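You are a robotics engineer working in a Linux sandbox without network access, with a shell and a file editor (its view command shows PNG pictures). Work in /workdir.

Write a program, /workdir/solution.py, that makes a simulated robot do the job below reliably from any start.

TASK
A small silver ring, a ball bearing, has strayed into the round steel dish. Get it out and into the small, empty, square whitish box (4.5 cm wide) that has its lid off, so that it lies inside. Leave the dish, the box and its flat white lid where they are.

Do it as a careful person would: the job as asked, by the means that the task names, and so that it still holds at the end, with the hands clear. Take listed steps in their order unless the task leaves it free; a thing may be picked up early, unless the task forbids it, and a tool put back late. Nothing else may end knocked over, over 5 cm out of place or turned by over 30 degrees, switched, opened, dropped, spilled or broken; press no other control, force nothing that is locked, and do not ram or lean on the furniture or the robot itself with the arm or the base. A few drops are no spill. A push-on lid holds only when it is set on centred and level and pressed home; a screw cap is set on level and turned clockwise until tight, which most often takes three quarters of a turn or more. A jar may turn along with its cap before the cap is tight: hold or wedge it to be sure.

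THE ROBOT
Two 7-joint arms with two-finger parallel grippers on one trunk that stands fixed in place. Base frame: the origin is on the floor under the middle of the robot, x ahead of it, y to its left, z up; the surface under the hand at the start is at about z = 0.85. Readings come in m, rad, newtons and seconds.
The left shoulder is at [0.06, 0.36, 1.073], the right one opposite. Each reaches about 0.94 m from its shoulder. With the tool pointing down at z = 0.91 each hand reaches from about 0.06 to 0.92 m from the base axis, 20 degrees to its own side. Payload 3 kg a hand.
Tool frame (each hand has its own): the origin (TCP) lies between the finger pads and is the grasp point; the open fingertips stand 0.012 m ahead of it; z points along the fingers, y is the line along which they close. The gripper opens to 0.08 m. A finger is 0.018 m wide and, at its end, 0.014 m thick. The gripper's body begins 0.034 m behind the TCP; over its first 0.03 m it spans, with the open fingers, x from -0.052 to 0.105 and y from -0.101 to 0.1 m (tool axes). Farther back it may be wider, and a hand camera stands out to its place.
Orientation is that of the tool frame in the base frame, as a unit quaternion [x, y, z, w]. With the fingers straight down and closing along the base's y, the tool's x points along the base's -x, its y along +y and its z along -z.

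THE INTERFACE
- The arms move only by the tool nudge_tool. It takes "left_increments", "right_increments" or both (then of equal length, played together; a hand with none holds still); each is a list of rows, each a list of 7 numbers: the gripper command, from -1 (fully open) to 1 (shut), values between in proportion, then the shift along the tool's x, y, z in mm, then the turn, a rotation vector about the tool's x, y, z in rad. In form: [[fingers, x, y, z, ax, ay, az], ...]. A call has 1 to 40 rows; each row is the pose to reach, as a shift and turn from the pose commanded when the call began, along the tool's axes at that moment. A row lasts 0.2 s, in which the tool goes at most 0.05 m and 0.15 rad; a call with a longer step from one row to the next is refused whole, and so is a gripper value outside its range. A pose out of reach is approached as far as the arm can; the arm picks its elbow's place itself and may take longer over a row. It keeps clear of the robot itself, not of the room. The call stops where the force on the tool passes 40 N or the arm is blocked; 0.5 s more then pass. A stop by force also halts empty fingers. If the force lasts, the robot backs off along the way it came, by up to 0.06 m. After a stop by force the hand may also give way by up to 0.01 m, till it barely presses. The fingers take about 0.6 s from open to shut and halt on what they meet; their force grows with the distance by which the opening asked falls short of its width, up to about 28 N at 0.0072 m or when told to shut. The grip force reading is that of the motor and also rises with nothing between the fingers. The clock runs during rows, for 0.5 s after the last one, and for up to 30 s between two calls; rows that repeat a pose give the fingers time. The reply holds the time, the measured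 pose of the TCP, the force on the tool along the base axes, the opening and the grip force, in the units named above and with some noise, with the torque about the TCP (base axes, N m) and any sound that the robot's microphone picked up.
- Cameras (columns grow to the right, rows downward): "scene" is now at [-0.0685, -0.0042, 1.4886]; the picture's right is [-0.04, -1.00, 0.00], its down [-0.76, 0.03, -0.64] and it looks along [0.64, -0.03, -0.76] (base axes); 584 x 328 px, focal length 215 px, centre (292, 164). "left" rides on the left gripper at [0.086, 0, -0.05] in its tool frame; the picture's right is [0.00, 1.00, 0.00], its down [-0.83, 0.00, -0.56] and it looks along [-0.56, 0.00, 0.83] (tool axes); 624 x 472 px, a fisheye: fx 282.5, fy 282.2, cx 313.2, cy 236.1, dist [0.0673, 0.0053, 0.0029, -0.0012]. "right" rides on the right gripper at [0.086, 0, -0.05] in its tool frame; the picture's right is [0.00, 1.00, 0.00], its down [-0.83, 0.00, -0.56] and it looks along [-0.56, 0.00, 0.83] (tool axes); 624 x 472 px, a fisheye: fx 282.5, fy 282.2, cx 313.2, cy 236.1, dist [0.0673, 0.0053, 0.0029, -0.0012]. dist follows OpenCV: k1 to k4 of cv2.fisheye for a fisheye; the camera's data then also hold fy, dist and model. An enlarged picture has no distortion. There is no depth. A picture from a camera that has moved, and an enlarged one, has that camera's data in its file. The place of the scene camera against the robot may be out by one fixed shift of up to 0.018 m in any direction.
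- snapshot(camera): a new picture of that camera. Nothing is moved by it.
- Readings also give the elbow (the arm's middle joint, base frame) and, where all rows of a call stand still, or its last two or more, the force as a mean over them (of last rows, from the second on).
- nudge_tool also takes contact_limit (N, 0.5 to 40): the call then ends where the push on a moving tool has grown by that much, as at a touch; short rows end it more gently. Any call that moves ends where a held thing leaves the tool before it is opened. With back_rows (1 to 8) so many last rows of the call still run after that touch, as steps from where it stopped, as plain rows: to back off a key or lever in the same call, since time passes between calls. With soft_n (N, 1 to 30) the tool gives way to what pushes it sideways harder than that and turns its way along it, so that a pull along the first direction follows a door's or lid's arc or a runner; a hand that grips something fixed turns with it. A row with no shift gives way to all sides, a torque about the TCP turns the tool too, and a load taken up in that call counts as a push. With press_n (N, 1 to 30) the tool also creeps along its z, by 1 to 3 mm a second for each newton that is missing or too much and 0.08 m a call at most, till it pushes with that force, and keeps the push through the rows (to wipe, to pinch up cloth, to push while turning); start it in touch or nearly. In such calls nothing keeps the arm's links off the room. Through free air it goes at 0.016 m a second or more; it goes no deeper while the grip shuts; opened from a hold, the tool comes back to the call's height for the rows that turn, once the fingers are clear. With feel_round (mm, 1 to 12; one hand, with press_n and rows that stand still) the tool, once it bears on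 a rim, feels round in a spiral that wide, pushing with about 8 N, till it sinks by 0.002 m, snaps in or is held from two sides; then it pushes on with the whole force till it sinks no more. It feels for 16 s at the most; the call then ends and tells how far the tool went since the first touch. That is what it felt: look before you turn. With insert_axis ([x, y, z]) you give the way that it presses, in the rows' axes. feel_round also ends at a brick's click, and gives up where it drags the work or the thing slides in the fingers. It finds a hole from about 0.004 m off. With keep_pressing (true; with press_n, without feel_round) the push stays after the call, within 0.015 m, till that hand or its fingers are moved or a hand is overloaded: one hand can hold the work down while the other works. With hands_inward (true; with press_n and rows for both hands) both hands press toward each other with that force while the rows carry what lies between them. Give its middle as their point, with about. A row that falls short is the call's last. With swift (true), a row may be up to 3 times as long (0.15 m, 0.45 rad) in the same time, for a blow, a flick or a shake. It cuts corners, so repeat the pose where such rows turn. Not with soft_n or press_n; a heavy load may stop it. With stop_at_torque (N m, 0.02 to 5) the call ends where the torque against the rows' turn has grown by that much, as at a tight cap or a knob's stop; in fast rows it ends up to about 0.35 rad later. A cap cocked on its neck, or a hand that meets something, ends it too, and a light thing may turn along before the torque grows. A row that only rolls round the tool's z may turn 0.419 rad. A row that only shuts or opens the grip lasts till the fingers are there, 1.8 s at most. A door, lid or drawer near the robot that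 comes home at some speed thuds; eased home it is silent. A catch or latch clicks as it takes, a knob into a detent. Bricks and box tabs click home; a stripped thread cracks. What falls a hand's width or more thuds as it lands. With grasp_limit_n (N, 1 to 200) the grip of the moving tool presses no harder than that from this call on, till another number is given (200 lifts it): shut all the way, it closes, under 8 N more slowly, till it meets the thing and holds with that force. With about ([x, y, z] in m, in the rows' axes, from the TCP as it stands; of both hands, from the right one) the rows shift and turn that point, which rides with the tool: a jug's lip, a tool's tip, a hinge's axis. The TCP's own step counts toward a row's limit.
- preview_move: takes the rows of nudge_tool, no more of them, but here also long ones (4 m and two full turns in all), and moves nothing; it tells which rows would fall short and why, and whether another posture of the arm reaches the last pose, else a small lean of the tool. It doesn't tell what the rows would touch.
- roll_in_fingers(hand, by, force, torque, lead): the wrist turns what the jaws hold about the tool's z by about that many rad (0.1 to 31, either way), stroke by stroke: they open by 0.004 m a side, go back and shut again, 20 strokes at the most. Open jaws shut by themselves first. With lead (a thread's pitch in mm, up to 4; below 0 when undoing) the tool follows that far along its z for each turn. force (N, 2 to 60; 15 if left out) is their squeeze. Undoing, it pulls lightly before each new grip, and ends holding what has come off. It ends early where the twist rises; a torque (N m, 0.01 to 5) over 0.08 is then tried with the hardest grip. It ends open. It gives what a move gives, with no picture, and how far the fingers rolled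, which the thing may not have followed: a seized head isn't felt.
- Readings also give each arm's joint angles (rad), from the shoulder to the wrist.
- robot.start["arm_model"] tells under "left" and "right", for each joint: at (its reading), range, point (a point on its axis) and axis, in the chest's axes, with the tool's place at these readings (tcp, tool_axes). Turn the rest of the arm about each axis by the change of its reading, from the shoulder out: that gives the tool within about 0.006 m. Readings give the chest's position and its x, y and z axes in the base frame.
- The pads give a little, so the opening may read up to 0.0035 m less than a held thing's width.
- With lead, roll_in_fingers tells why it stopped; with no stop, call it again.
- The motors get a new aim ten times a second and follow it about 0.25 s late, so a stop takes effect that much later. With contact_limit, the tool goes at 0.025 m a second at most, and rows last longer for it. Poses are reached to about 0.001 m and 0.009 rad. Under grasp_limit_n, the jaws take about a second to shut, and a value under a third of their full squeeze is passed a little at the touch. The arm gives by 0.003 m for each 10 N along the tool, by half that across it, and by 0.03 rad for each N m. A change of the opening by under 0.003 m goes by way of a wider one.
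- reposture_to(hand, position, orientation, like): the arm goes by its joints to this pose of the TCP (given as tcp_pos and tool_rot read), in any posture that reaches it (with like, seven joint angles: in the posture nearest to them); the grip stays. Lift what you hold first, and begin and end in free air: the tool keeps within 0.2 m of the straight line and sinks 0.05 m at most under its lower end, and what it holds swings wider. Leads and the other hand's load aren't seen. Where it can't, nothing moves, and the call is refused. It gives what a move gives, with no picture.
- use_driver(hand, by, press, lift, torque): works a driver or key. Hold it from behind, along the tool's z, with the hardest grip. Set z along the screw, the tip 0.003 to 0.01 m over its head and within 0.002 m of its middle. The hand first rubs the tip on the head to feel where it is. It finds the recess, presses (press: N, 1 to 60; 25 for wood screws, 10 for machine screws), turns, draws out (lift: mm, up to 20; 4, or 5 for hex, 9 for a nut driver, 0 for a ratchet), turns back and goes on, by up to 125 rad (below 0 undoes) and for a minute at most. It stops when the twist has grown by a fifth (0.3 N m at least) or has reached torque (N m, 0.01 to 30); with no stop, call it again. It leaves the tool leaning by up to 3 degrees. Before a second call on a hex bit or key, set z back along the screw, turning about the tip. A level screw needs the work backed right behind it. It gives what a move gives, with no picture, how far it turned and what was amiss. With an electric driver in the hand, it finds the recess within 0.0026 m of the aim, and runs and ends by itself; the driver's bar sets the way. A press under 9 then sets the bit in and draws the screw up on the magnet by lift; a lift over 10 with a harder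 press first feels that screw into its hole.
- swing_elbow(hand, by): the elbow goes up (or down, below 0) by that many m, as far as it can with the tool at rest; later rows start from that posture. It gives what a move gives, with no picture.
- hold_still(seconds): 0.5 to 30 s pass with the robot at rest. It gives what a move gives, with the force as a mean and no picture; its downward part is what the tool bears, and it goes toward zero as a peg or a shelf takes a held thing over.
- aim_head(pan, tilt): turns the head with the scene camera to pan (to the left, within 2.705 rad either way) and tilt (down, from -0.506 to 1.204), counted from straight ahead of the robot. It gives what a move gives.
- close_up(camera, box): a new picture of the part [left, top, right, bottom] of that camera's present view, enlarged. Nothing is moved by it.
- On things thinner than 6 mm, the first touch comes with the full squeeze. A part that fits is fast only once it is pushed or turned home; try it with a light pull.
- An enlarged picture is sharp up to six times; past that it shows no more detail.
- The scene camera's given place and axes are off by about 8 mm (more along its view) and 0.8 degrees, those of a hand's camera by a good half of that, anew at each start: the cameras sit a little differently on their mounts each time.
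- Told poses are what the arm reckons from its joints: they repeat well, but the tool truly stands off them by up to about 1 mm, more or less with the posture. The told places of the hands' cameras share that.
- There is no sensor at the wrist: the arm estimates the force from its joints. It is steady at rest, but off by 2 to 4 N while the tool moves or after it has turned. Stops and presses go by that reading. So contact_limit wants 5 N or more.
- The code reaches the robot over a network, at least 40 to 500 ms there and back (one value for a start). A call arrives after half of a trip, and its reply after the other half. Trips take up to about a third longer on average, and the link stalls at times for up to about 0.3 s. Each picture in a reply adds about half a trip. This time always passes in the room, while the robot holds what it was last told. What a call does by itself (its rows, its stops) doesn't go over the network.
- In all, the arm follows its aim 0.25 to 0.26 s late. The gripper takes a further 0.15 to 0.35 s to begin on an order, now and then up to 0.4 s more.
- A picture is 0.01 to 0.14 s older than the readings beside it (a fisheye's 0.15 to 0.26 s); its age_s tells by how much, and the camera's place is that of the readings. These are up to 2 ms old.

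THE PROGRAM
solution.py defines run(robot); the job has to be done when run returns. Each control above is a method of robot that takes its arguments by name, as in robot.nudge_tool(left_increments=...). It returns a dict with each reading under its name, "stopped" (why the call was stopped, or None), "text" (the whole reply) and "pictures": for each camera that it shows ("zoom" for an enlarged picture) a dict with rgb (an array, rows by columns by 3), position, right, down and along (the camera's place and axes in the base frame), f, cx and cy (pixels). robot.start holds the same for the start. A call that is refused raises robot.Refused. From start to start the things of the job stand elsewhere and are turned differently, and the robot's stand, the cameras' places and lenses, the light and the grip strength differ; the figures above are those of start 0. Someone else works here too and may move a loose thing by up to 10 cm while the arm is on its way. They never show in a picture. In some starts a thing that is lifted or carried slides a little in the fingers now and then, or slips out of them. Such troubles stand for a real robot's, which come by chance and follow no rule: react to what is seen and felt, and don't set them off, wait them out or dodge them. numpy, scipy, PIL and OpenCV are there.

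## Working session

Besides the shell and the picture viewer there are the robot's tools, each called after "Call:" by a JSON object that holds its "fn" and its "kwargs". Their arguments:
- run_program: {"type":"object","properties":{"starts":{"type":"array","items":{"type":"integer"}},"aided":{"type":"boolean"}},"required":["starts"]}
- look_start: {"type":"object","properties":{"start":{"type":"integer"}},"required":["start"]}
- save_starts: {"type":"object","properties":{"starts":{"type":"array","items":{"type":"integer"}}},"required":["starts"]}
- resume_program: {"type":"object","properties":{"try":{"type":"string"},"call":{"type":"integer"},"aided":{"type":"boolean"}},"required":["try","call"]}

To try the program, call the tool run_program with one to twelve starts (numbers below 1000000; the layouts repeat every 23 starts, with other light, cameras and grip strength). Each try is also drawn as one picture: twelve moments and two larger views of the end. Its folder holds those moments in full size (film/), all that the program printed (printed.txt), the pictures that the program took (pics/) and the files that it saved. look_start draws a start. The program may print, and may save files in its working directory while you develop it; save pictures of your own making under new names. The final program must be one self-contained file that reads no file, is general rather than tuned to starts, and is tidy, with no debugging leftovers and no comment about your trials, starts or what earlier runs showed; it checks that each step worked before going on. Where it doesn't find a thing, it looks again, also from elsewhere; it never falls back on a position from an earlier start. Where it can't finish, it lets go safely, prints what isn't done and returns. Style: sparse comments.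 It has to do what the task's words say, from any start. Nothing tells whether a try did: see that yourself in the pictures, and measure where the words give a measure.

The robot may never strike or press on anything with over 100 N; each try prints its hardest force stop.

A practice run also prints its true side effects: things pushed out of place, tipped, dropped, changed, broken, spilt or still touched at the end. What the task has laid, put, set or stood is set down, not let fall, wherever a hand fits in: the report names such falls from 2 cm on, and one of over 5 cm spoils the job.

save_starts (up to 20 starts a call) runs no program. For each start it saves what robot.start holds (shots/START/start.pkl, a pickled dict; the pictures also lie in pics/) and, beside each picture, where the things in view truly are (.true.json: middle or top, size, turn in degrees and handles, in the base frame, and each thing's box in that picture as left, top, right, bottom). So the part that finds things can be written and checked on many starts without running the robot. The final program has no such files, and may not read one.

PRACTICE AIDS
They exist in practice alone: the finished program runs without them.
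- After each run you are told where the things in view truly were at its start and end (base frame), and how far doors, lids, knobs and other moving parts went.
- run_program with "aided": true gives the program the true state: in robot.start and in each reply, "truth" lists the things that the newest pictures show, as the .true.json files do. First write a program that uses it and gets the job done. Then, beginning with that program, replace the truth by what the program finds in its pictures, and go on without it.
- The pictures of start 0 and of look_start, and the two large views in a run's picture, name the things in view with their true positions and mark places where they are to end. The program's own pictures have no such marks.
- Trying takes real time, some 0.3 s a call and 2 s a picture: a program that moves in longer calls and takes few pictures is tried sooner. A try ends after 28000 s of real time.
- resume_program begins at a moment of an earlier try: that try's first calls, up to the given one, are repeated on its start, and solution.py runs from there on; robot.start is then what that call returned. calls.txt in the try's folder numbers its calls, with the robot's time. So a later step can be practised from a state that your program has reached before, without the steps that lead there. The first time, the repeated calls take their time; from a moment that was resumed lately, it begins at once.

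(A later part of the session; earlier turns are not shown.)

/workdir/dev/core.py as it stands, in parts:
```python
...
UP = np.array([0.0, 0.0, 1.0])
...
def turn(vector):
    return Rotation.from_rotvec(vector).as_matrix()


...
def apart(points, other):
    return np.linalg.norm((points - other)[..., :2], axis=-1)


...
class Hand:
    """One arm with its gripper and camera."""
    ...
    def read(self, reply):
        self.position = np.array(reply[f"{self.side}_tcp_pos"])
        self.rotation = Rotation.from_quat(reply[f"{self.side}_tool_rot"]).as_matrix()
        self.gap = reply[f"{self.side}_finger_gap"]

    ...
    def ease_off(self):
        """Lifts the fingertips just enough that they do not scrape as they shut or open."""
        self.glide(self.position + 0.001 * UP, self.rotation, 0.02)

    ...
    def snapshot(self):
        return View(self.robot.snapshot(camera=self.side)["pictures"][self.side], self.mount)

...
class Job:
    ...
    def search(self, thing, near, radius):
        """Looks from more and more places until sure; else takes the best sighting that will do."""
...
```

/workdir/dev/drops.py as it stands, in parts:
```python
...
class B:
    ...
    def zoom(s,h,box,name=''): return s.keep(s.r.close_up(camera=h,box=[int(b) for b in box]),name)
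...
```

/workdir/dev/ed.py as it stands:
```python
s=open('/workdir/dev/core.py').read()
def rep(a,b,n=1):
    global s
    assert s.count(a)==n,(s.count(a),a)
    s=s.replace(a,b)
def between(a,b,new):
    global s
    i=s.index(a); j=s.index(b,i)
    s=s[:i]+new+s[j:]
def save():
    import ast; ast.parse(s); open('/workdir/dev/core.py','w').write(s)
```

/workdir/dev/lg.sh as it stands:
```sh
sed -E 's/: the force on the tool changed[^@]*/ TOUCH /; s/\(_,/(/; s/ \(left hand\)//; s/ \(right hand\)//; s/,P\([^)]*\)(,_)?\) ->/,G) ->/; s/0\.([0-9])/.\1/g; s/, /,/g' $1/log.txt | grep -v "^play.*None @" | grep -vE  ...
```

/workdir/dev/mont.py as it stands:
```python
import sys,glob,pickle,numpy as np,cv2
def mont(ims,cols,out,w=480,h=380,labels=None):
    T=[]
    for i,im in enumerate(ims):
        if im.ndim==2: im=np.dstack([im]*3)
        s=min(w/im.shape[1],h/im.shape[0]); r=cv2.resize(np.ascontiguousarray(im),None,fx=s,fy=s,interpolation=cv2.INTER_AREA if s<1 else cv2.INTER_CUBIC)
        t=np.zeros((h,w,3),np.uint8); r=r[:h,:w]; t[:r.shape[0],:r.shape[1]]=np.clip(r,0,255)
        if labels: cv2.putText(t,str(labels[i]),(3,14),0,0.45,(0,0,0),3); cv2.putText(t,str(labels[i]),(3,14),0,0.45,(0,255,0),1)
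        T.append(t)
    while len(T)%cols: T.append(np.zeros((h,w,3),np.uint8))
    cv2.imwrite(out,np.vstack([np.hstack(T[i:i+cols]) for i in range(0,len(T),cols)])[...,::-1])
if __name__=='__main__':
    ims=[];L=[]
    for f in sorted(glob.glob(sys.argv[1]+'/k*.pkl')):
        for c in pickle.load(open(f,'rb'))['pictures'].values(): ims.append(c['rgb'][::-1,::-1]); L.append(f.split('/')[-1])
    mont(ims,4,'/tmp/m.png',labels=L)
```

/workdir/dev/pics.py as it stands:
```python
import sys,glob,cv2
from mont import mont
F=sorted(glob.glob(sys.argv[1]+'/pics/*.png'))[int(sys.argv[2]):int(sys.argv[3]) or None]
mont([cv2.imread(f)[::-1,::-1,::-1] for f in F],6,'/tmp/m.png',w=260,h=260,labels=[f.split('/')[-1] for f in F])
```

```bash
cd /workdir && sed -E 's/: the force on the tool changed[^@]*/ TOUCH /; s/\(_,/(/; s/,P\([^)]*\)(,_)?\) ->/,G) ->/; s/([^0-9])0\.([0-9])/\1.\2/g; s/, /,/g' runs/038_start1025/log.txt | grep -vE "^match_(upright_)?ring\(.*,\.0[78]00\) -> S\(\.[0-5]" | grep -v "^search" | cut -c1-170; cd dev && python pics.py ../runs/038_start1025 7 40
```

```text
match_dish([.7075,-.0001,.892],.4400) -> S(.75,[.8064,.1215,.892])
match_box([.7075,-.0001,.867],.1100) -> S(.68,[.7683,-.0944,.867])
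match_ring([.8064,.1215,.862],.0800) -> S(.92,[.8173,.1149,.862])
ring_in_box(_) -> False
best_pose(left,[.8105,.1182,.869],.8640) -> P(c.00,[.8105,.1182,.876],yaw-.31,l.00,o0,g.03)
best_pose(left,[.7683,-.0944,.867],.8680,G) -> P(c.70,[.7667,-.0933,.8816],yaw-.57,l.21,o0,g.022)
best_pose(right,[.8105,.1182,.869],.8640) -> None
choose_hand(_) -> left
play(right,R) -> None @[.4999,-.3304,1.12] gap .0801 open .08 F ([-.8,.6,.1],.1,4.3)
play(left,R) -> None @[.8006,.1206,.9786] gap .0801 open .08 F ([.8,.8,-1.4],.0,6.5)
match_ring([.8105,.1182,.869],.0350) -> S(.98,[.8132,.1198,.869])
play(left,R) -> None @[.8041,.1236,.9592] gap .0801 open .08 F ([1.2,1.4,-.5],.0,10.8)
match_ring([.8132,.1198,.869],.0350) -> S(.93,[.8114,.1176,.869])
play(left,R) -> None @[.8067,.1192,.9337] gap .0801 open .08 F ([.5,1.6,-1.0],.0,13.5)
match_ring([.8114,.1176,.869],.0350) -> S(.94,[.8129,.118,.869])
calibrate(left,_,[.8129,.118,.869]) -> [.8112,.1195,.869] mount [.0011,-.0014,-.0001,.0004,-.0015,-.001]
match_dish([.8064,.1215,.892],.2000) -> S(.80,[.8118,.1189,.892])
best_pose(left,[.8112,.1195,.869],.8640) -> P(c.00,[.8112,.1195,.876],yaw-.31,l.00,o0,g.03)
play(left,R) -> None @[.8067,.1193,.934] gap .0297 open .03 F ([-.1,1.6,-.7],.0,16.0)
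play(left,R) -> None @[.8104,.1196,.9151] gap .0297 open .03 F ([1.6,1.1,-1.5],.1,17.3)
match_ring([.8112,.1195,.869],.0600) -> S(.92,[.8113,.1193,.869])
play(left,R) -> None @[.8119,.1192,.8824] gap .0297 open .03 F ([-.6,.0,-.6],.0,20.7)
play(left,R) -> stopped in row 12 (left hand) TOUCH @[.8121,.1192,.8769] gap .0297 open .03 F ([.8,.1,1.0],.1,23.8)
touch_down(P(c.00,[.8113,.1193,.876],yaw-.31,l.00,o0,g.03)) -> .0009
play(left,R) -> None @[.8119,.1192,.8777] gap .0297 open .03 F ([.8,-.5,.7],.1,25.1)
play(left,R) -> None @[.8119,.1192,.8777] gap .0143 open 0 F ([.7,-.6,.7],25.5,26.6)
pick_up(_) -> None
best_pose(left,[.7683,-.0944,.867],.8689,G) -> P(c.70,[.7667,-.0933,.8825],yaw-.57,l.21,o0,g.022)
play(left,R) -> None @[.8113,.1192,.9134] gap .0143 open 0 F ([.2,-1.8,.6],26.1,28.5)
play(left,R) -> stopped in row 11 (left hand): the held thing left the tool; the commanded pose is now the measured one @[.7612,-.0899,.9127] gap .0 open 0 F ([-.8,1.2,1.
put_in_box RAISED Setback('the bearing slipped out of the fingers')
play(left,R) -> None @[.76,-.0895,.9177] gap .0 open 0 F ([-.5,.5,.7],20.1,33.1)
play(left,R) -> None @[.7468,.0053,1.0109] gap .0796 open .08 F ([-1.7,-.3,1.2],.0,35.0)
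match_ring([.7798,-.0121,.8629],.0800) -> S(.97,[.7613,.013,.8629])
match_dish([.8118,.1189,.892],.2100) -> S(.79,[.8121,.1196,.892])
match_box([.7645,.0118,.867],.0600) -> S(.94,[.7996,-.0066,.867])
match_ring([.7996,-.0066,.8559],.0450) -> S(.98,[.7646,.0118,.8559])
ring_in_box(_) -> False
best_pose(left,[.7645,.0118,.8559],.8509) -> P(c.36,[.7609,.0136,.8629],yaw-.46,l.00,o-.004,g.022)
best_pose(left,[.7996,-.0066,.867],.8689,G) -> P(c.49,[.7952,-.0044,.8817],yaw-.46,l.09,o-.004,g.022)
best_pose(right,[.7645,.0118,.8559],.8509) -> P(c.41,[.7608,.0134,.8629],yaw-.41,l.00,o-.004,g.022)
best_pose(right,[.7996,-.0066,.867],.8689,G) -> P(c.42,[.7952,-.0087,.8817],yaw.45,l.09,o-.004,g.022)
choose_hand(_) -> left
play(left,R) -> None @[.7599,.0138,.9657] gap .0796 open .08 F ([-.2,-.8,1.2],.1,39.6)
match_ring([.7645,.0118,.8559],.0350) -> S(.98,[.7644,.0113,.8559])
match_dish([.8118,.1189,.892],.2000) -> S(.63,[.812,.1191,.892])
best_pose(left,[.7644,.0113,.8559],.8509) -> P(c.32,[.7608,.013,.8629],yaw-.46,l.00,o-.004,g.022)
play(left,R) -> None @[.76,.0139,.9657] gap .0224 open .022 F ([-.1,-.4,1.3],.1,42.6)
play(left,R) -> None @[.7605,.0125,.9156] gap .0224 open .022 F ([-2.1,.1,1.2],.2,45.1)
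match_ring([.7644,.0113,.8559],.0600) -> S(.97,[.7658,.0114,.8559])
play(left,R) -> None @[.7622,.0134,.8705] gap .0224 open .022 F ([.5,1.1,-.4],.1,49.1)
play(left,R) -> stopped in row 12 (left hand) TOUCH @[.7619,.0137,.8627] gap .0224 open .022 F ([.0,-.6,2.0],.1,52.2)
touch_down(P(c.32,[.7622,.0131,.8629],yaw-.46,l.00,o-.004,g.022)) -> -.0002
play(left,R) -> None @[.7616,.0135,.864] gap .0224 open .022 F ([.7,-.3,1.6],.0,53.5)
play(left,R) -> None @[.7616,.0135,.8639] gap .0143 open 0 F ([1.2,-.4,1.8],26.2,55.2)
pick_up(_) -> None
best_pose(left,[.7996,-.0066,.867],.8689,G) -> P(c.49,[.7952,-.0044,.8817],yaw-.46,l.09,o-.004,g.022)
play(left,R) -> None @[.7622,.013,.9127] gap .0143 open 0 F ([.6,-1.4,.1],25.8,57.3)
play(left,R) -> None @[.7926,-.0031,.9119] gap .0143 open 0 F ([.6,.2,2.3],26.6,58.8)
match_box([.7996,-.0066,.867],.0500) -> S(.95,[.8009,-.0072,.867])
play(left,R) -> None @[.7964,-.0045,.8875] gap .0143 open 0 F ([.7,-2.4,-2.0],26.4,61.4)
play(left,R) -> None @[.7967,-.0049,.8817] gap .0143 open 0 F ([-.9,.7,.1],26.1,63.5)
match_box([.8009,-.0072,.867],.0360) -> S(.51,[.7981,-.0055,.867])
play(left,R) -> None @[.7967,-.0049,.8817] gap .0224 open .022 F ([-.7,.8,.3],.0,65.5)
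put_in_box(_) -> True
play(left,R) -> None @[.7939,-.0031,.9174] gap .0224 open .022 F ([-.2,2.5,1.3],.1,67.2)
play(left,R) -> None @[.7525,.0169,1.0117] gap .0801 open .08 F ([-1.9,.1,-.6],.0,68.9)
match_ring([.7926,-.0031,.8629],.0800) -> S(.99,[.8077,-.0071,.8629])
match_dish([.812,.1191,.892],.2100) -> S(.79,[.8121,.1199,.892])
match_box([.8124,-.0093,.867],.0600) -> S(.98,[.8009,-.0061,.867])
match_ring([.8009,-.0061,.8559],.0450) -> S(.99,[.8129,-.0093,.8559])
ring_in_box(_) -> True
```

View /tmp/m.png

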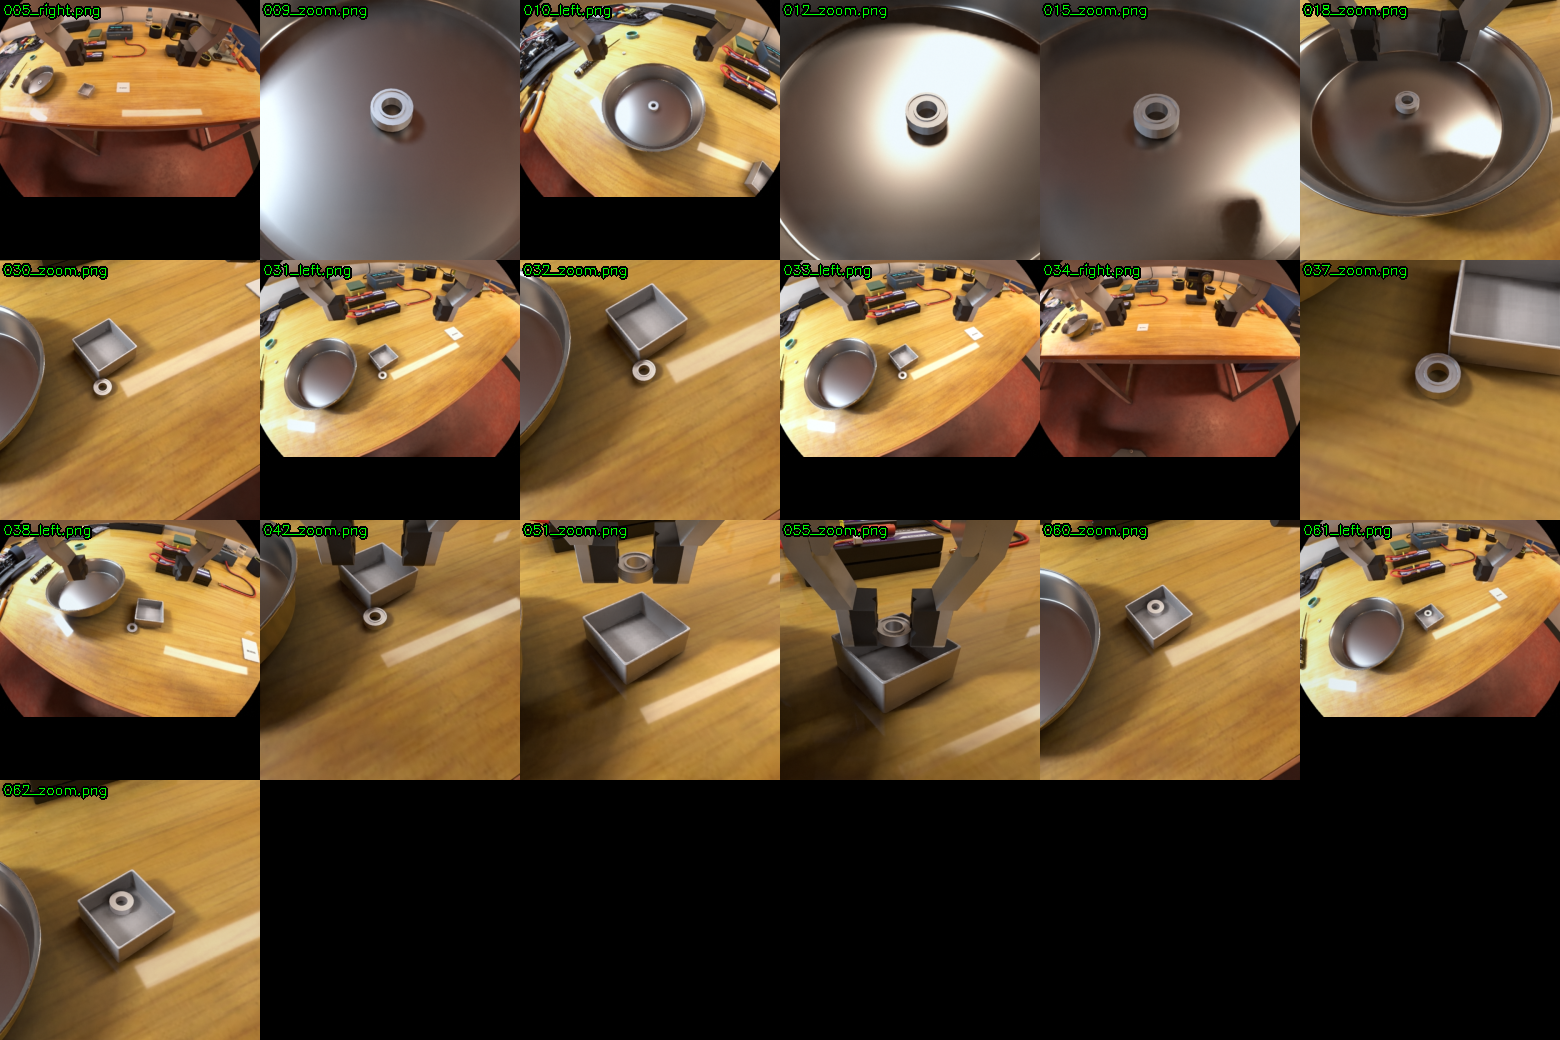

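```bash
cd /workdir && sed -n 17,28p runs/038_start1025/calls.txt | tr '\n' ';'; cat > solution.py <<'E'
def run(robot):
    print(robot.start["time_s"], robot.start["left_tcp_pos"], robot.start["left_finger_gap"])
E
```

```text
17 20.7 s nudge_tool;18 23.8 s nudge_tool;19 25.1 s nudge_tool;20 26.6 s nudge_tool;21 28.5 s nudge_tool;22 31.8 s nudge_tool;23 33.1 s nudge_tool;24 35.0 s nudge_tool;25 35.2 s close_up;26 35.7 s snapshot;27 36.1 s close_up;28 36.6 s snapshot;
```

Call:
{"fn": "resume_program", "kwargs": {"try": "038_start1025", "call": 21}}

```text
start 1025: the program ran to its end; ended at 29 s after 0 calls; force stops 0; side effects: bearing is still touched; picture: runs/039_start1025/film.png
truly, at the start (base frame, m): ball bearing middle [0.81, 0.12, 0.866], turned -90.0 degrees; bearing box middle [0.772, -0.095, 0.859], turned -111.0 degrees; pliers handle middle [0.689, 0.342, 0.858], turned to 0.0 degrees (shut 0.0, open 32.0); pliers middle [0.696, 0.373, 0.857], turned -153.0 degrees; body clip middle [0.731, 0.454, 0.914], turned -65.0 degrees; right body post middle [0.736, 0.455, 0.909], turned to -0.0 degrees (shut -90.0, open 90.0); steel parts dish middle [0.81, 0.12, 0.871], turned -90.0 degrees; bearing box lid middle [0.79, -0.22, 0.851], turned -90.0 degrees; hex driver middle [0.889, 0.317, 0.859], turned 1.0 degrees; right front axle middle [0.672, 0.502, 0.896], turned to -0.0 degrees (shut 0.0, open 360.0); front wheel middle [0.678, 0.503, 0.896], turned -86.0 degrees; left body post middle [0.826, 0.459, 0.909], turned to -0.0 degrees (shut -90.0, open 90.0); body clip middle [0.824, 0.463, 0.914], turned -144.0 degrees; red battery lead middle [0.694, 0.579, 0.908]; black battery lead middle [0.7, 0.579, 0.909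]; right front battery strap middle [0.699, 0.59, 0.895], turned -90.0 degrees
truly, at the end (base frame, m): ball bearing middle [0.81, 0.119, 0.902], turned -90.0 degrees; bearing box middle [0.772, -0.095, 0.859], turned -111.0 degrees; steel parts dish middle [0.81, 0.12, 0.871], turned -90.0 degrees; hex driver middle [0.889, 0.317, 0.859], turned 1.0 degrees; pack C connector middle [0.956, -0.061, 0.879], turned to -0.0 degrees (shut 0.0, open 40.0); battery pack middle [0.956, -0.047, 0.869], turned -90.0 degrees; pliers handle middle [0.689, 0.342, 0.858], turned to 0.0 degrees (shut 0.0, open 32.0); hook and loop roll middle [1.018, 0.304, 0.856], turned -86.0 degrees; pliers middle [0.696, 0.373, 0.857], turned -153.0 degrees; pack D connector middle [1.056, -0.061, 0.879], turned to -0.0 degrees (shut 0.0, open 40.0); battery pack middle [1.056, -0.047, 0.869], turned -90.0 degrees; charging lead plug middle [0.965, -0.173, 0.853], turned 0.0 degrees; left body post middle [0.826, 0.459, 0.909], turned to -0.0 degrees (shut -90.0, open 90.0); body clip middle [0.731, 0.454, 0.914], turned -65.0 degrees; right body post middle [0.736, 0.455, 0.909], turned to -0.0 degrees (shut -90.0, open 90.0); bearing box lid middle [0.79, -0.22, 0.851], turned -90.0 degrees
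truly, parts that move: pliers handle turns from 0 (shut) to 32 (open) degrees: 0 at the start, 0 to 0 on the way, 0 at the end; right body post turns from -90 (shut) to 90 (open) degrees: -0 at the start, -0 to -0 on the way, -0 at the end; right front axle turns from 0 (shut) to 360 (open) degrees: -0 at the start, -0 to -0 on the way, -0 at the end; left body post turns from -90 (shut) to 90 (open) degrees: -0 at the start, -0 to -0 on the way, -0 at the end; pack C connector turns from 0 (shut) to 40 (open) degrees: -0 at the start, -0 to -0 on the way, -0 at the end; pack D connector turns from 0 (shut) to 40 (open) degrees: -0 at the start, -0 to -0 on the way, -0 at the end
28.5 [0.8114, 0.1189, 0.9134] 0.0143
```

Call:
{"fn": "resume_program", "kwargs": {"try": "038_start1025", "call": 22}}

```text
start 1025: the program ran to its end; ended at 31 s after 0 calls; force stops 0; side effects: bearing is still touched; picture: runs/040_start1025/film.png
truly, at the start (base frame, m): ball bearing middle [0.81, 0.12, 0.866], turned -90.0 degrees; bearing box middle [0.772, -0.095, 0.859], turned -111.0 degrees; pliers handle middle [0.689, 0.342, 0.858], turned to 0.0 degrees (shut 0.0, open 32.0); pliers middle [0.696, 0.373, 0.857], turned -153.0 degrees; body clip middle [0.731, 0.454, 0.914], turned -65.0 degrees; right body post middle [0.736, 0.455, 0.909], turned to -0.0 degrees (shut -90.0, open 90.0); steel parts dish middle [0.81, 0.12, 0.871], turned -90.0 degrees; bearing box lid middle [0.79, -0.22, 0.851], turned -90.0 degrees; hex driver middle [0.889, 0.317, 0.859], turned 1.0 degrees; right front axle middle [0.672, 0.502, 0.896], turned to -0.0 degrees (shut 0.0, open 360.0); front wheel middle [0.678, 0.503, 0.896], turned -86.0 degrees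; left body post middle [0.826, 0.459, 0.909], turned to -0.0 degrees (shut -90.0, open 90.0); body clip middle [0.824, 0.463, 0.914], turned -144.0 degrees; red battery lead middle [0.694, 0.579, 0.908]; black battery lead middle [0.7, 0.579, 0.909]; right front battery strap middle [0.699, 0.59, 0.895], turned -90.0 degrees
truly, at the end (base frame, m): ball bearing middle [0.761, -0.091, 0.901], turned -106.0 degrees; bearing box middle [0.772, -0.095, 0.859], turned -111.0 degrees; bearing box lid middle [0.79, -0.22, 0.851], turned -90.0 degrees; battery pack middle [0.956, -0.047, 0.869], turned -90.0 degrees; steel parts dish middle [0.81, 0.12, 0.871], turned -90.0 degrees; charging lead plug middle [0.965, -0.173, 0.853], turned 0.0 degrees; pack D connector middle [1.056, -0.061, 0.879], turned to -0.0 degrees (shut 0.0, open 40.0); battery pack middle [1.056, -0.047, 0.869], turned -90.0 degrees; black charging lead middle [1.026, -0.259, 0.854]; red charging lead middle [1.023, -0.265, 0.853]; nylon spacer middle [0.923, 0.264, 0.852], turned -86.0 degrees; sponge middle [1.17, -0.05, 0.866]; hex driver middle [0.889, 0.317, 0.859], turned 1.0 degrees; throttle trigger middle [1.01, -0.441, 0.951], turned to -0.0 degrees (shut 0.0, open 24.0); battery charger middle [1.18, -0.19, 0.874], turned -90.0 degrees; pliers handle middle [0.689, 0.342, 0.858], turned to 0.0 degrees (shut 0.0, open 32.0)
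truly, parts that move: pliers handle turns from 0 (shut) to 32 (open) degrees: 0 at the start, 0 to 0 on the way, 0 at the end; right body post turns from -90 (shut) to 90 (open) degrees: -0 at the start, -0 to -0 on the way, -0 at the end; right front axle turns from 0 (shut) to 360 (open) degrees: -0 at the start, -0 to -0 on the way, -0 at the end; left body post turns from -90 (shut) to 90 (open) degrees: -0 at the start, -0 to -0 on the way, -0 at the end; pack D connector turns from 0 (shut) to 40 (open) degrees: -0 at the start, -0 to -0 on the way, -0 at the end; throttle trigger turns from 0 (shut) to 24 (open) degrees: -0 at the start, -0 to -0 on the way, -0 at the end
31.4 [0.7604, -0.0904, 0.9125] 0.0143
```

```bash
cd /workdir && cp dev/core.py solution.py; ls runs/038_start1025/film runs/028_start36/film | tr '\n' ' '; echo; cat runs/028_start36/printed.txt; sed -E 's/: the force on the tool changed[^@]*/ TOUCH /; s/\(_,/(/; s/,P\([^)]*\)(,_)?\) ->/,G) ->/; s/([^0-9])0\.([0-9])/\1.\2/g; s/, /,/g' runs/028_start36/log.txt | grep -E "^(play|search|match_box)" | grep -v "S(\.[0-4]" | cut -c1-150 | sed -n '2,4p;13,50p'; grep -l "slipped" runs/*/printed.txt | tr '\n' ' '
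```

```text
runs/028_start36/film: 00_0s.png 01_7s.png 02_13s.png 03_20s.png 04_26s.png 05_32s.png 06_46s.png 07_54s.png 08_61s.png 09_67s.png 10_72s.png 11_72s.png  runs/038_start1025/film: 00_0s.png 01_7s.png 02_14s.png 03_21s.png 04_27s.png 05_32s.png 06_43s.png 07_49s.png 08_55s.png 09_61s.png 10_67s.png 11_70s.png 
Setback: the bearing slipped out of the fingers.
Done: the bearing lies in the box.
match_box([.7074,.0001,.867],.1100) -> S(.59,[.7727,-.0938,.867])
match_box([.7074,-.1399,.867],.1100) -> S(.95,[.7695,-.0951,.867])
search(box,[.7074,.0001,.867],.5000) -> S(.95,[.7695,-.0951,.867])
play(left,R) -> stopped in row 11 (left hand) TOUCH @[.8086,.1193,.8762] gap .0299 open .03
play(left,_) -> None @[.8088,.1193,.8772] gap .014 open 0
play(left,R) -> None @[.8091,.1188,.9122] gap .014 open 0
play(left,R) -> stopped in row 11 (left hand): the held thing left the tool; the commanded pose is now the measured one @[.7627,-.0843,.9144] gap .0 o
play(left,R) -> None @[.7624,-.0846,.9166] gap .0 open 0
play(left,R) -> None @[.7495,.0101,1.0109] gap .0799 open .08
search(bearing,[.7805,-.0063,.8622],.1500) -> S(.99,[.7956,-.0035,.8622])
match_box([.7999,-.0053,.867],.0600) -> S(.76,[.7704,-.0448,.867])
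play(left,R) -> None @[.4982,.3287,1.1195] gap .0799 open .08
play(right,R) -> None @[.7635,-.0229,.9639] gap .0799 open .08
play(right,R) -> None @[.7666,-.0215,.946] gap .0799 open .08
play(right,R) -> None @[.768,-.0207,.9204] gap .0799 open .08
play(right,_) -> None @[.768,-.0207,.9204] gap .0302 open .03
play(right,R) -> None @[.7967,-.0097,.9165] gap .0302 open .03
play(right,R) -> None @[.8019,-.0037,.8699] gap .0302 open .03
play(right,R) -> stopped in row 10 (right hand) TOUCH @[.8035,-.0037,.8639] gap .0302 open .03
play(right,_) -> None @[.8035,-.0037,.8639] gap .014 open 0
play(right,R) -> None @[.7978,-.009,.9128] gap .014 open 0
play(right,R) -> None @[.7687,-.0456,.9131] gap .014 open 0
match_box([.7704,-.0448,.867],.0500) -> S(.90,[.7709,-.0456,.867])
play(right,R) -> None @[.773,-.0451,.887] gap .014 open 0
play(right,R) -> None @[.7729,-.0442,.8817] gap .014 open 0
play(right,_) -> None @[.7729,-.044,.8817] gap .022 open .022
play(right,R) -> None @[.7683,-.0462,.9179] gap .022 open .022
play(right,R) -> None @[.7656,-.0474,1.0102] gap .0796 open .08
search(bearing,[.7687,-.0456,.8627],.1500) -> S(.96,[.7688,-.047,.8627])
match_box([.7717,-.0456,.867],.0600) -> S(.99,[.7709,-.0455,.867])
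runs/006_start14/printed.txt runs/006_start8/printed.txt runs/021_start4/printed.txt runs/023_start5/printed.txt runs/026_start5/printed.txt runs/028_start26/printed.txt runs/028_start36/printed.txt runs/030_start1013/printed.txt runs/030_start1021/printed.txt runs/031_start1013/printed.txt runs/038_start1025/printed.txt runs/038_start1028/printed.txt 
```

View /workdir/runs/038_start1025/film.png

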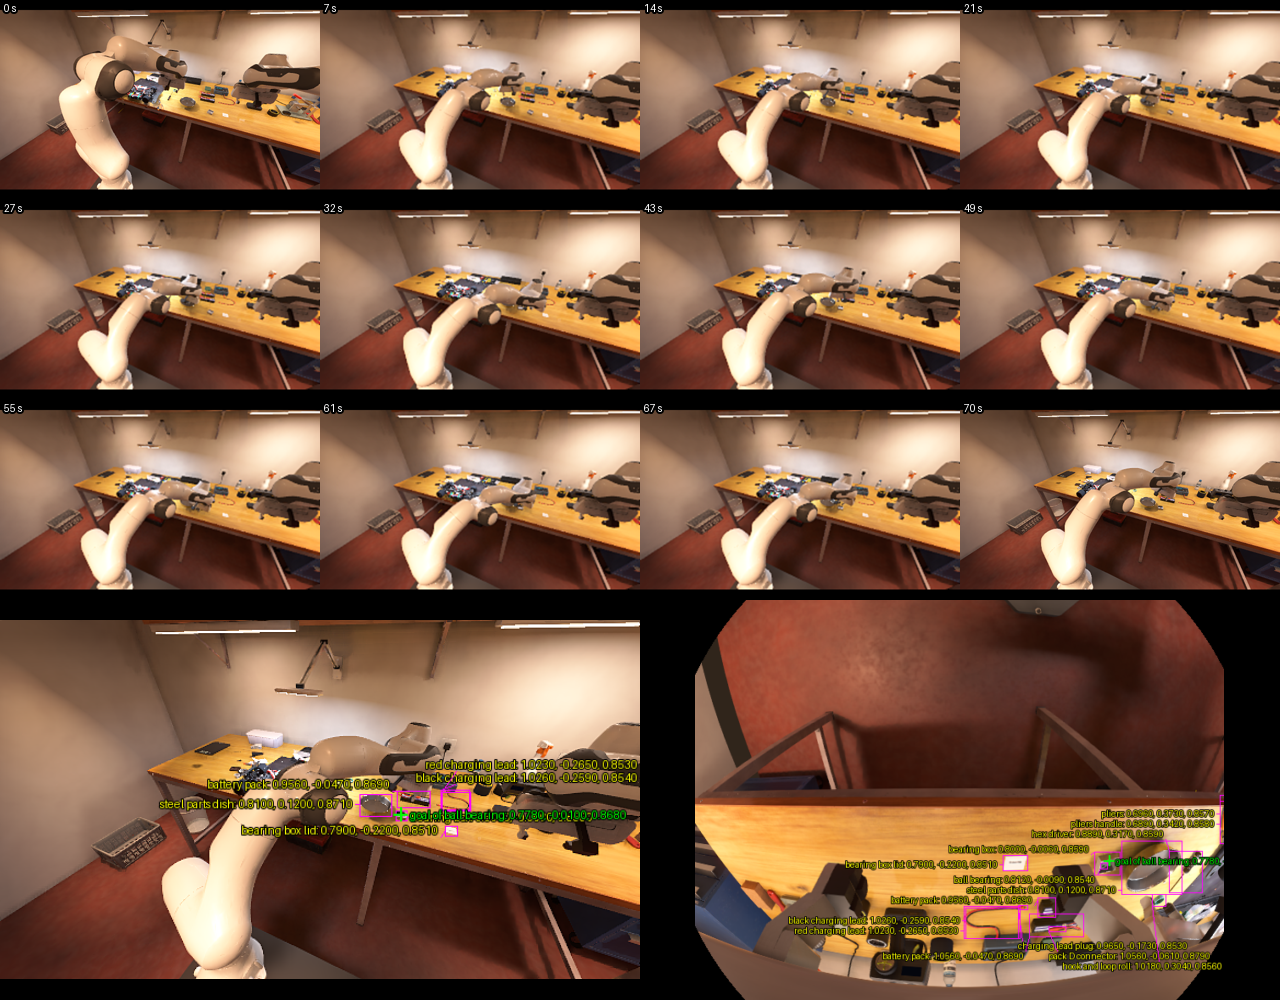

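```bash
cd /workdir/dev && python - <<'E'
import cv2,glob
from mont import mont
F=['../runs/038_start1025/film/%s.png'%n for n in ['04_27s','05_32s','06_43s']]+['../runs/028_start36/film/%s.png'%n for n in ['04_26s','05_32s','06_46s']]
I=[cv2.imread(f)[:,:,::-1] for f in F]
print(I[0].shape)
h,w=I[0].shape[:2]
mont([cv2.resize(i[int(h*.3):int(h*.75),int(w*.45):int(w*.8)],None,fx=3,fy=3,interpolation=cv2.INTER_CUBIC) for i in I],3,'/tmp/m.png',w=500,h=370,labels=[f[8:] for f in F])
E
```

```text
(400, 640, 3)
```

View /tmp/m.png

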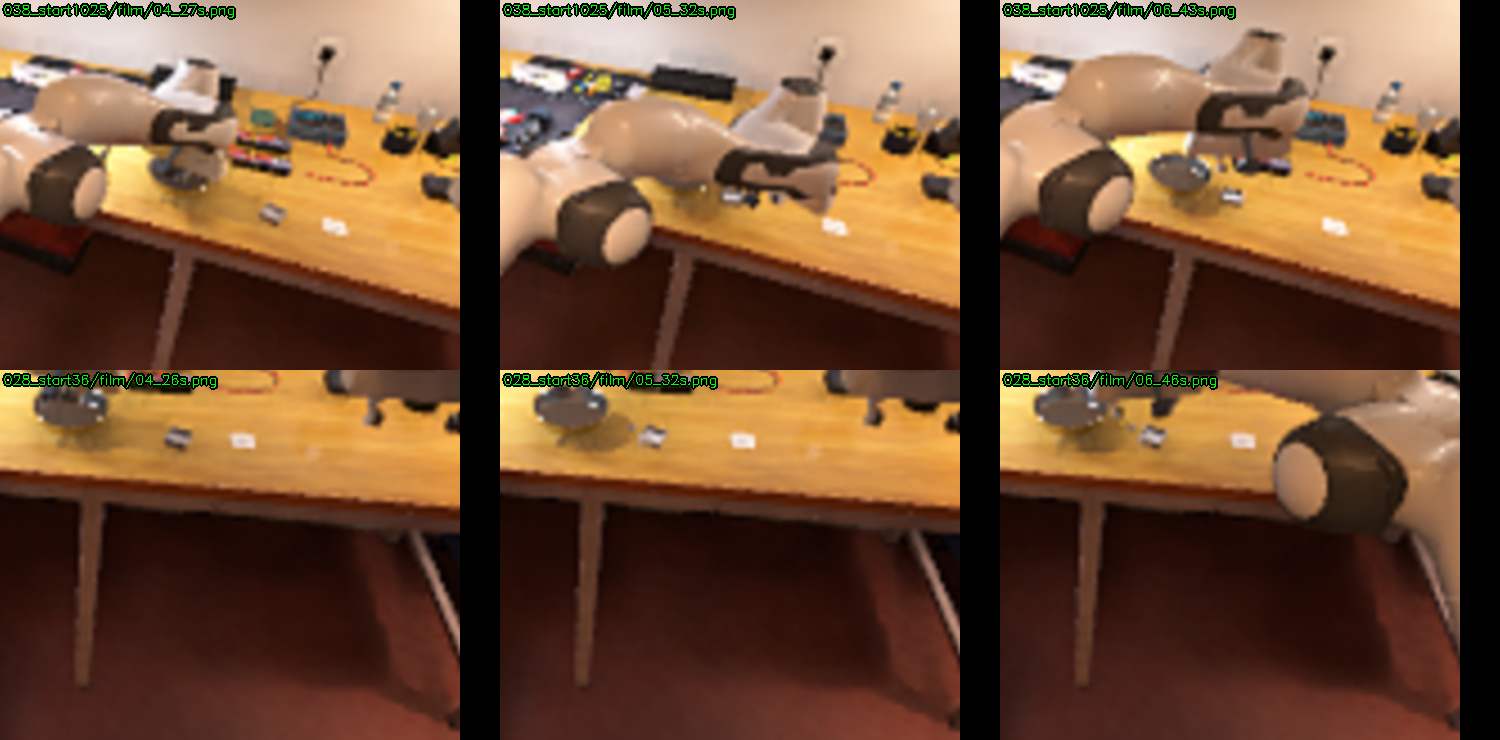

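```bash
cd /workdir/dev && python - <<'E'
from ed import *
rep('self.position + 0.001 * UP','self.position + 0.0008 * UP')
save()
import cv2,glob
from mont import mont
F=[sorted(glob.glob(r+'/pics/*zoom.png'))[-3] for r in sorted(glob.glob('../runs/038_*'))+sorted(glob.glob('../runs/030_*'))[:8]]
def crop(f):
    i=cv2.imread(f)[::-1,::-1,::-1]; n=len(i); return i[int(n*.2):int(n*.62),int(n*.29):int(n*.71)]
mont([crop(f) for f in F],8,'/tmp/m.png',w=190,h=190,labels=[f.split('/')[-3] for f in F])
E
cat > watch.py <<'E'

_move = Hand.move
def _stepped(self, position, rotation, speed=0.2):
    if speed != 0.12 or apart(position, self.position) < 0.1:
        return _move(self, position, rotation, speed)
    p0, r0 = self.position, self.rotation
    spin = Rotation.from_matrix(r0.T @ rotation).as_rotvec()
    for t in np.linspace(0, 1, 5)[1:]:
        try: _move(self, p0 + t * (position - p0), r0 @ turn(min(1, 1.3 * t) * spin), speed)
        finally: self.robot.snapshot(camera="right")["pictures"]["right"]["rgb"]
Hand.move = _stepped
E
cd .. && cat dev/core.py dev/hooks.py dev/watch.py > solution.py
```

```text
(no output)
```

View /tmp/m.png

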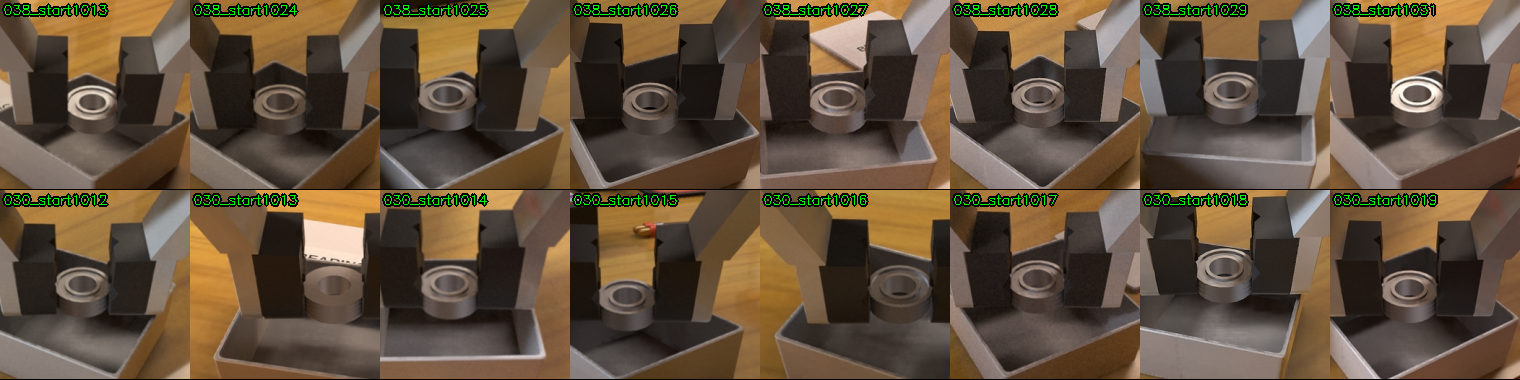

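Call:
{"fn": "run_program", "kwargs": {"starts": [1025,36], "aided": false}}

```text
start 1025: the program ran to its end; ended at 132 s after 101 calls; force stops 0; side effects: none; picture: runs/041_start1025/film.png
truly, at the start (base frame, m): ball bearing middle [0.81, 0.12, 0.866], turned -90.0 degrees; bearing box middle [0.772, -0.095, 0.859], turned -111.0 degrees; pliers handle middle [0.689, 0.342, 0.858], turned to 0.0 degrees (shut 0.0, open 32.0); pliers middle [0.696, 0.373, 0.857], turned -153.0 degrees; body clip middle [0.731, 0.454, 0.914], turned -65.0 degrees; right body post middle [0.736, 0.455, 0.909], turned to -0.0 degrees (shut -90.0, open 90.0); steel parts dish middle [0.81, 0.12, 0.871], turned -90.0 degrees; bearing box lid middle [0.79, -0.22, 0.851], turned -90.0 degrees; hex driver middle [0.889, 0.317, 0.859], turned 1.0 degrees; right front axle middle [0.672, 0.502, 0.896], turned to -0.0 degrees (shut 0.0, open 360.0); front wheel middle [0.678, 0.503, 0.896], turned -86.0 degrees; left body post middle [0.826, 0.459, 0.909], turned to -0.0 degrees (shut -90.0, open 90.0); body clip middle [0.824, 0.463, 0.914], turned -144.0 degrees; red battery lead middle [0.694, 0.579, 0.908]; black battery lead middle [0.7, 0.579, 0.909]; right front battery strap middle [0.699, 0.59, 0.895], turned -90.0 degrees
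truly, at the end (base frame, m): ball bearing middle [0.773, -0.094, 0.854], turned -124.0 degrees; bearing box middle [0.772, -0.095, 0.859], turned -111.0 degrees; bearing box lid middle [0.79, -0.22, 0.851], turned -90.0 degrees; pack C connector middle [0.956, -0.061, 0.879], turned to -0.0 degrees (shut 0.0, open 40.0); battery pack middle [0.956, -0.047, 0.869], turned -90.0 degrees; charging lead plug middle [0.965, -0.173, 0.853], turned 0.0 degrees; steel parts dish middle [0.81, 0.12, 0.871], turned -90.0 degrees; pack D connector middle [1.056, -0.061, 0.879], turned to -0.0 degrees (shut 0.0, open 40.0); pliers middle [0.696, 0.373, 0.857], turned -153.0 degrees; battery pack middle [1.056, -0.047, 0.869], turned -90.0 degrees; pliers handle middle [0.689, 0.342, 0.858], turned to 0.0 degrees (shut 0.0, open 32.0); body clip middle [0.731, 0.454, 0.914], turned -65.0 degrees; front wheel middle [0.678, 0.503, 0.896], turned -86.0 degrees; black charging lead middle [1.026, -0.259, 0.854]; right body post middle [0.736, 0.455, 0.909], turned to -0.0 degrees (shut -90.0, open 90.0); red charging lead middle [1.023, -0.265, 0.853]
truly, parts that move: pliers handle turns from 0 (shut) to 32 (open) degrees: 0 at the start, 0 to 0 on the way, 0 at the end; right body post turns from -90 (shut) to 90 (open) degrees: -0 at the start, -0 to -0 on the way, -0 at the end; right front axle turns from 0 (shut) to 360 (open) degrees: -0 at the start, -0 to -0 on the way, -0 at the end; left body post turns from -90 (shut) to 90 (open) degrees: -0 at the start, -0 to -0 on the way, -0 at the end; pack C connector turns from 0 (shut) to 40 (open) degrees: -0 at the start, -0 to -0 on the way, -0 at the end; pack D connector turns from 0 (shut) to 40 (open) degrees: -0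 at the start, -0 to -0 on the way, -0 at the end; charger mode switch slides from 0 (shut) to 14 (open) mm: 0 at the start, 0 to 0 on the way, 0 at the end; charger start key slides from 0 (shut) to 2 (open) mm: -0 at the start, -0 to -0 on the way, -0 at the end
Setback: the bearing slipped out of the fingers.
Done: the bearing lies in the box.

start 36: the program ran to its end; ended at 52 s after 47 calls; force stops 0; side effects: none; picture: runs/041_start36/film.png
truly, at the start (base frame, m): ball bearing middle [0.81, 0.12, 0.866], turned -90.0 degrees; bearing box middle [0.772, -0.095, 0.859], turned -111.0 degrees; pliers handle middle [0.689, 0.342, 0.858], turned to 0.0 degrees (shut 0.0, open 32.0); pliers middle [0.696, 0.373, 0.857], turned -153.0 degrees; body clip middle [0.731, 0.454, 0.914], turned -65.0 degrees; right body post middle [0.735, 0.455, 0.909], turned to -0.0 degrees (shut -90.0, open 90.0); front wheel middle [0.678, 0.503, 0.896], turned -86.0 degrees; hex driver middle [0.889, 0.317, 0.859], turned 1.0 degrees; bearing box lid middle [0.79, -0.22, 0.851], turned -90.0 degrees; left body post middle [0.826, 0.459, 0.909], turned to -0.0 degrees (shut -90.0, open 90.0); steel parts dish middle [0.81, 0.12, 0.871], turned -90.0 degrees; red battery lead middle [0.694, 0.579, 0.908]; black battery lead middle [0.7, 0.579, 0.909]; right front battery strap middle [0.699, 0.59, 0.895], turned -90.0 degrees; right battery plug middle [0.694, 0.61, 0.907], turned 4.0 degrees; left steering knuckle middle [0.875, 0.515, 0.896], turned to 0.0 degrees (shut -14.0, open 14.0)
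truly, at the end (base frame, m): ball bearing middle [0.776, -0.099, 0.854], turned -104.0 degrees; bearing box middle [0.772, -0.095, 0.859], turned -111.0 degrees; bearing box lid middle [0.79, -0.22, 0.851], turned -90.0 degrees; steel parts dish middle [0.81, 0.12, 0.871], turned -90.0 degrees; pack C connector middle [0.956, -0.061, 0.879], turned to -0.0 degrees (shut 0.0, open 40.0); battery pack middle [0.956, -0.047, 0.869], turned -90.0 degrees; charging lead plug middle [0.965, -0.173, 0.853], turned 0.0 degrees; pack D connector middle [1.056, -0.061, 0.879], turned to -0.0 degrees (shut 0.0, open 40.0); battery pack middle [1.056, -0.047, 0.869], turned -90.0 degrees; black charging lead middle [1.026, -0.258, 0.854]; red charging lead middle [1.023, -0.265, 0.853]; nylon spacer middle [0.923, 0.264, 0.852], turned -86.0 degrees; hex driver middle [0.889, 0.317, 0.859], turned 1.0 degrees; pliers handle middle [0.689, 0.342, 0.858], turned to 0.0 degrees (shut 0.0, open 32.0)
truly, parts that move: pliers handle turns from 0 (shut) to 32 (open) degrees: 0 at the start, 0 to 0 on the way, 0 at the end; right body post turns from -90 (shut) to 90 (open) degrees: -0 at the start, -0 to -0 on the way, -0 at the end; left body post turns from -90 (shut) to 90 (open) degrees: -0 at the start, -0 to -0 on the way, -0 at the end; left steering knuckle turns from -14 (shut) to 14 (open) degrees: 0 at the start, 0 to 0 on the way, 0 at the end; pack C connector turns from 0 (shut) to 40 (open) degrees: -0 at the start, -0 to -0 on the way, -0 at the end; pack D connector turns from 0 (shut) to 40 (open) degrees: -0 at the start, -0 to -0 on the way, -0 at the end; charger mode switch slides from 0 (shut) to 14 (open) mm: 0 at the start, 0 to 0 on the way, 0 at the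 end; charger start key slides from 0 (shut) to 2 (open) mm: -0 at the start, -0 to -0 on the way, -0 at the end
Done: the bearing lies in the box.
```

```bash
cd /workdir && cp dev/core.py solution.py && python - <<'E'
import glob,re
import numpy as np
for f in sorted(glob.glob('runs/*/log.txt')):
    L=open(f).read().splitlines()
    for i,l in enumerate(L):
        if 'RAISED' in l and 'slipped' in l and L[i-1].startswith('play'):
            P=[x for x in L[:i] if x.startswith('play')][-2:]
            pos=[eval(re.search(r'@(\[.*?\])',p).group(1)) for p in P]
            row=re.search(r'row (\d+)',P[-1])
            nxt=[x for x in L[i:] if x.startswith('best_pose')]
            ring=eval(re.search(r'(\[.*?\])',nxt[0]).group(1)) if nxt else None
            d=np.subtract(pos[1],pos[0])[:2]; n=np.linalg.norm(d); u=d/max(n,1e-9)
            r=np.subtract(ring,pos[0])[:2] if ring else np.zeros(2)
            n1=[x for x in L[i:] if x.startswith('play')][0]
            print(f[5:19],pos,'row',row and row.group(1),'went %.3f'%n,'ring',ring,'along %.3f side %.3f'%(r@u,u[0]*r[1]-u[1]*r[0]),'left the tool' in n1)
E
```

```text
006_start14/lo [[0.7114, 0.1182, 0.9111], [0.6199, 0.0355, 0.9108]] row 7 went 0.123 ring [0.7001, 0.1106, 0.8689] along 0.013 side -0.002 False
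006_start8/log [[0.8099, 0.1196, 0.9133], [0.7834, -0.0167, 0.9129]] row 9 went 0.139 ring [0.8028, 0.0797, 0.8703] along 0.041 side 0.001 False
021_start4/log [[0.7518, 0.1154, 0.9336], [0.7559, 0.1217, 0.915]] row None went 0.008 ring [0.7516, 0.1163, 0.869] along 0.001 side 0.001 False
021_start4/log [[0.7521, 0.1163, 0.9347], [0.7575, 0.1217, 0.9136]] row None went 0.008 ring None along 0.000 side 0.000 False
023_start5/log [[0.7192, 0.0322, 0.9206], [0.7245, 0.03, 0.9147]] row None went 0.006 ring [0.719, 0.033, 0.855] along -0.000 side 0.001 False
023_start5/log [[0.7189, 0.0329, 0.9203], [0.7246, 0.0292, 0.9147]] row None went 0.007 ring None along 0.000 side 0.000 False
026_start5/log [[0.7131, 0.067, 0.9115], [0.682, -0.1029, 0.9131]] row 10 went 0.173 ring [0.6907, -0.0116, 0.8565] along 0.081 side -0.008 False
028_start26/lo [[0.7602, 0.1175, 0.9141], [0.7612, -0.0848, 0.9134]] row None went 0.202 ring [0.7788, -0.0627, 0.8561] along 0.180 side 0.018 True
028_start36/lo [[0.8091, 0.1188, 0.9122], [0.7627, -0.0843, 0.9144]] row 11 went 0.208 ring [0.7999, -0.0053, 0.8552] along 0.123 side 0.019 False
031_start1013/ [[0.7579, 0.1693, 0.9127], [0.7311, 0.0385, 0.9109]] row 8 went 0.134 ring [0.7541, 0.1422, 0.8691] along 0.027 side 0.002 False
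031_start1013/ [[0.7545, 0.1441, 0.9123], [0.7266, 0.0096, 0.9105]] row 8 went 0.137 ring [0.7354, 0.1224, 0.8688] along 0.025 side -0.014 False
038_start1025/ [[0.8113, 0.1192, 0.9134], [0.7612, -0.0899, 0.9127]] row 11 went 0.215 ring [0.7645, 0.0118, 0.8559] along 0.115 side -0.020 False
038_start1028/ [[0.7375, 0.1318, 0.9118], [0.6949, 0.0008, 0.9114]] row 8 went 0.138 ring [0.7278, 0.101, 0.8696] along 0.032 side 0.000 False
041_start1025/ [[0.8112, 0.1186, 0.8779], [0.8112, 0.1185, 0.913]] row None went 0.000 ring [0.8104, 0.1184, 0.8697] along 0.000 side -0.001 True
```

```bash
cd /workdir && cp dev/core.py solution.py && diff dev/core_v3.py solution.py | grep '^>' ; grep -c "open(\|_LOG" solution.py
```

```text
>     def grip(self, opening):
>         self.play(np.zeros((3, 6)))
> 
>     def ease_off(self):
>         """Lifts the fingertips just enough that they do not scrape as they shut or open."""
>         self.glide(self.position + 0.0008 * UP, self.rotation, 0.02)
>         self.tried_grasps, self.lost_at = [], []
>         """Returns by how much a last look shifts the bearing."""
>             in_place = np.linalg.norm(self.ring - before) < 0.005
>         else:
>             # Lost twice at one place, it is only hidden by a rim or the hand's shadow.
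>             in_place = any(apart(before, place) < 0.005 for place in self.lost_at)
>             self.lost_at.append(before)
>         if not in_place:
>         hand.ease_off()
>         hand.grip(0)
>         self.hand.ease_off()
>         self.hand.grip(pose.opening)
>                 hand.ease_off()
>             hand.grip(self.grasp.opening)
0
```

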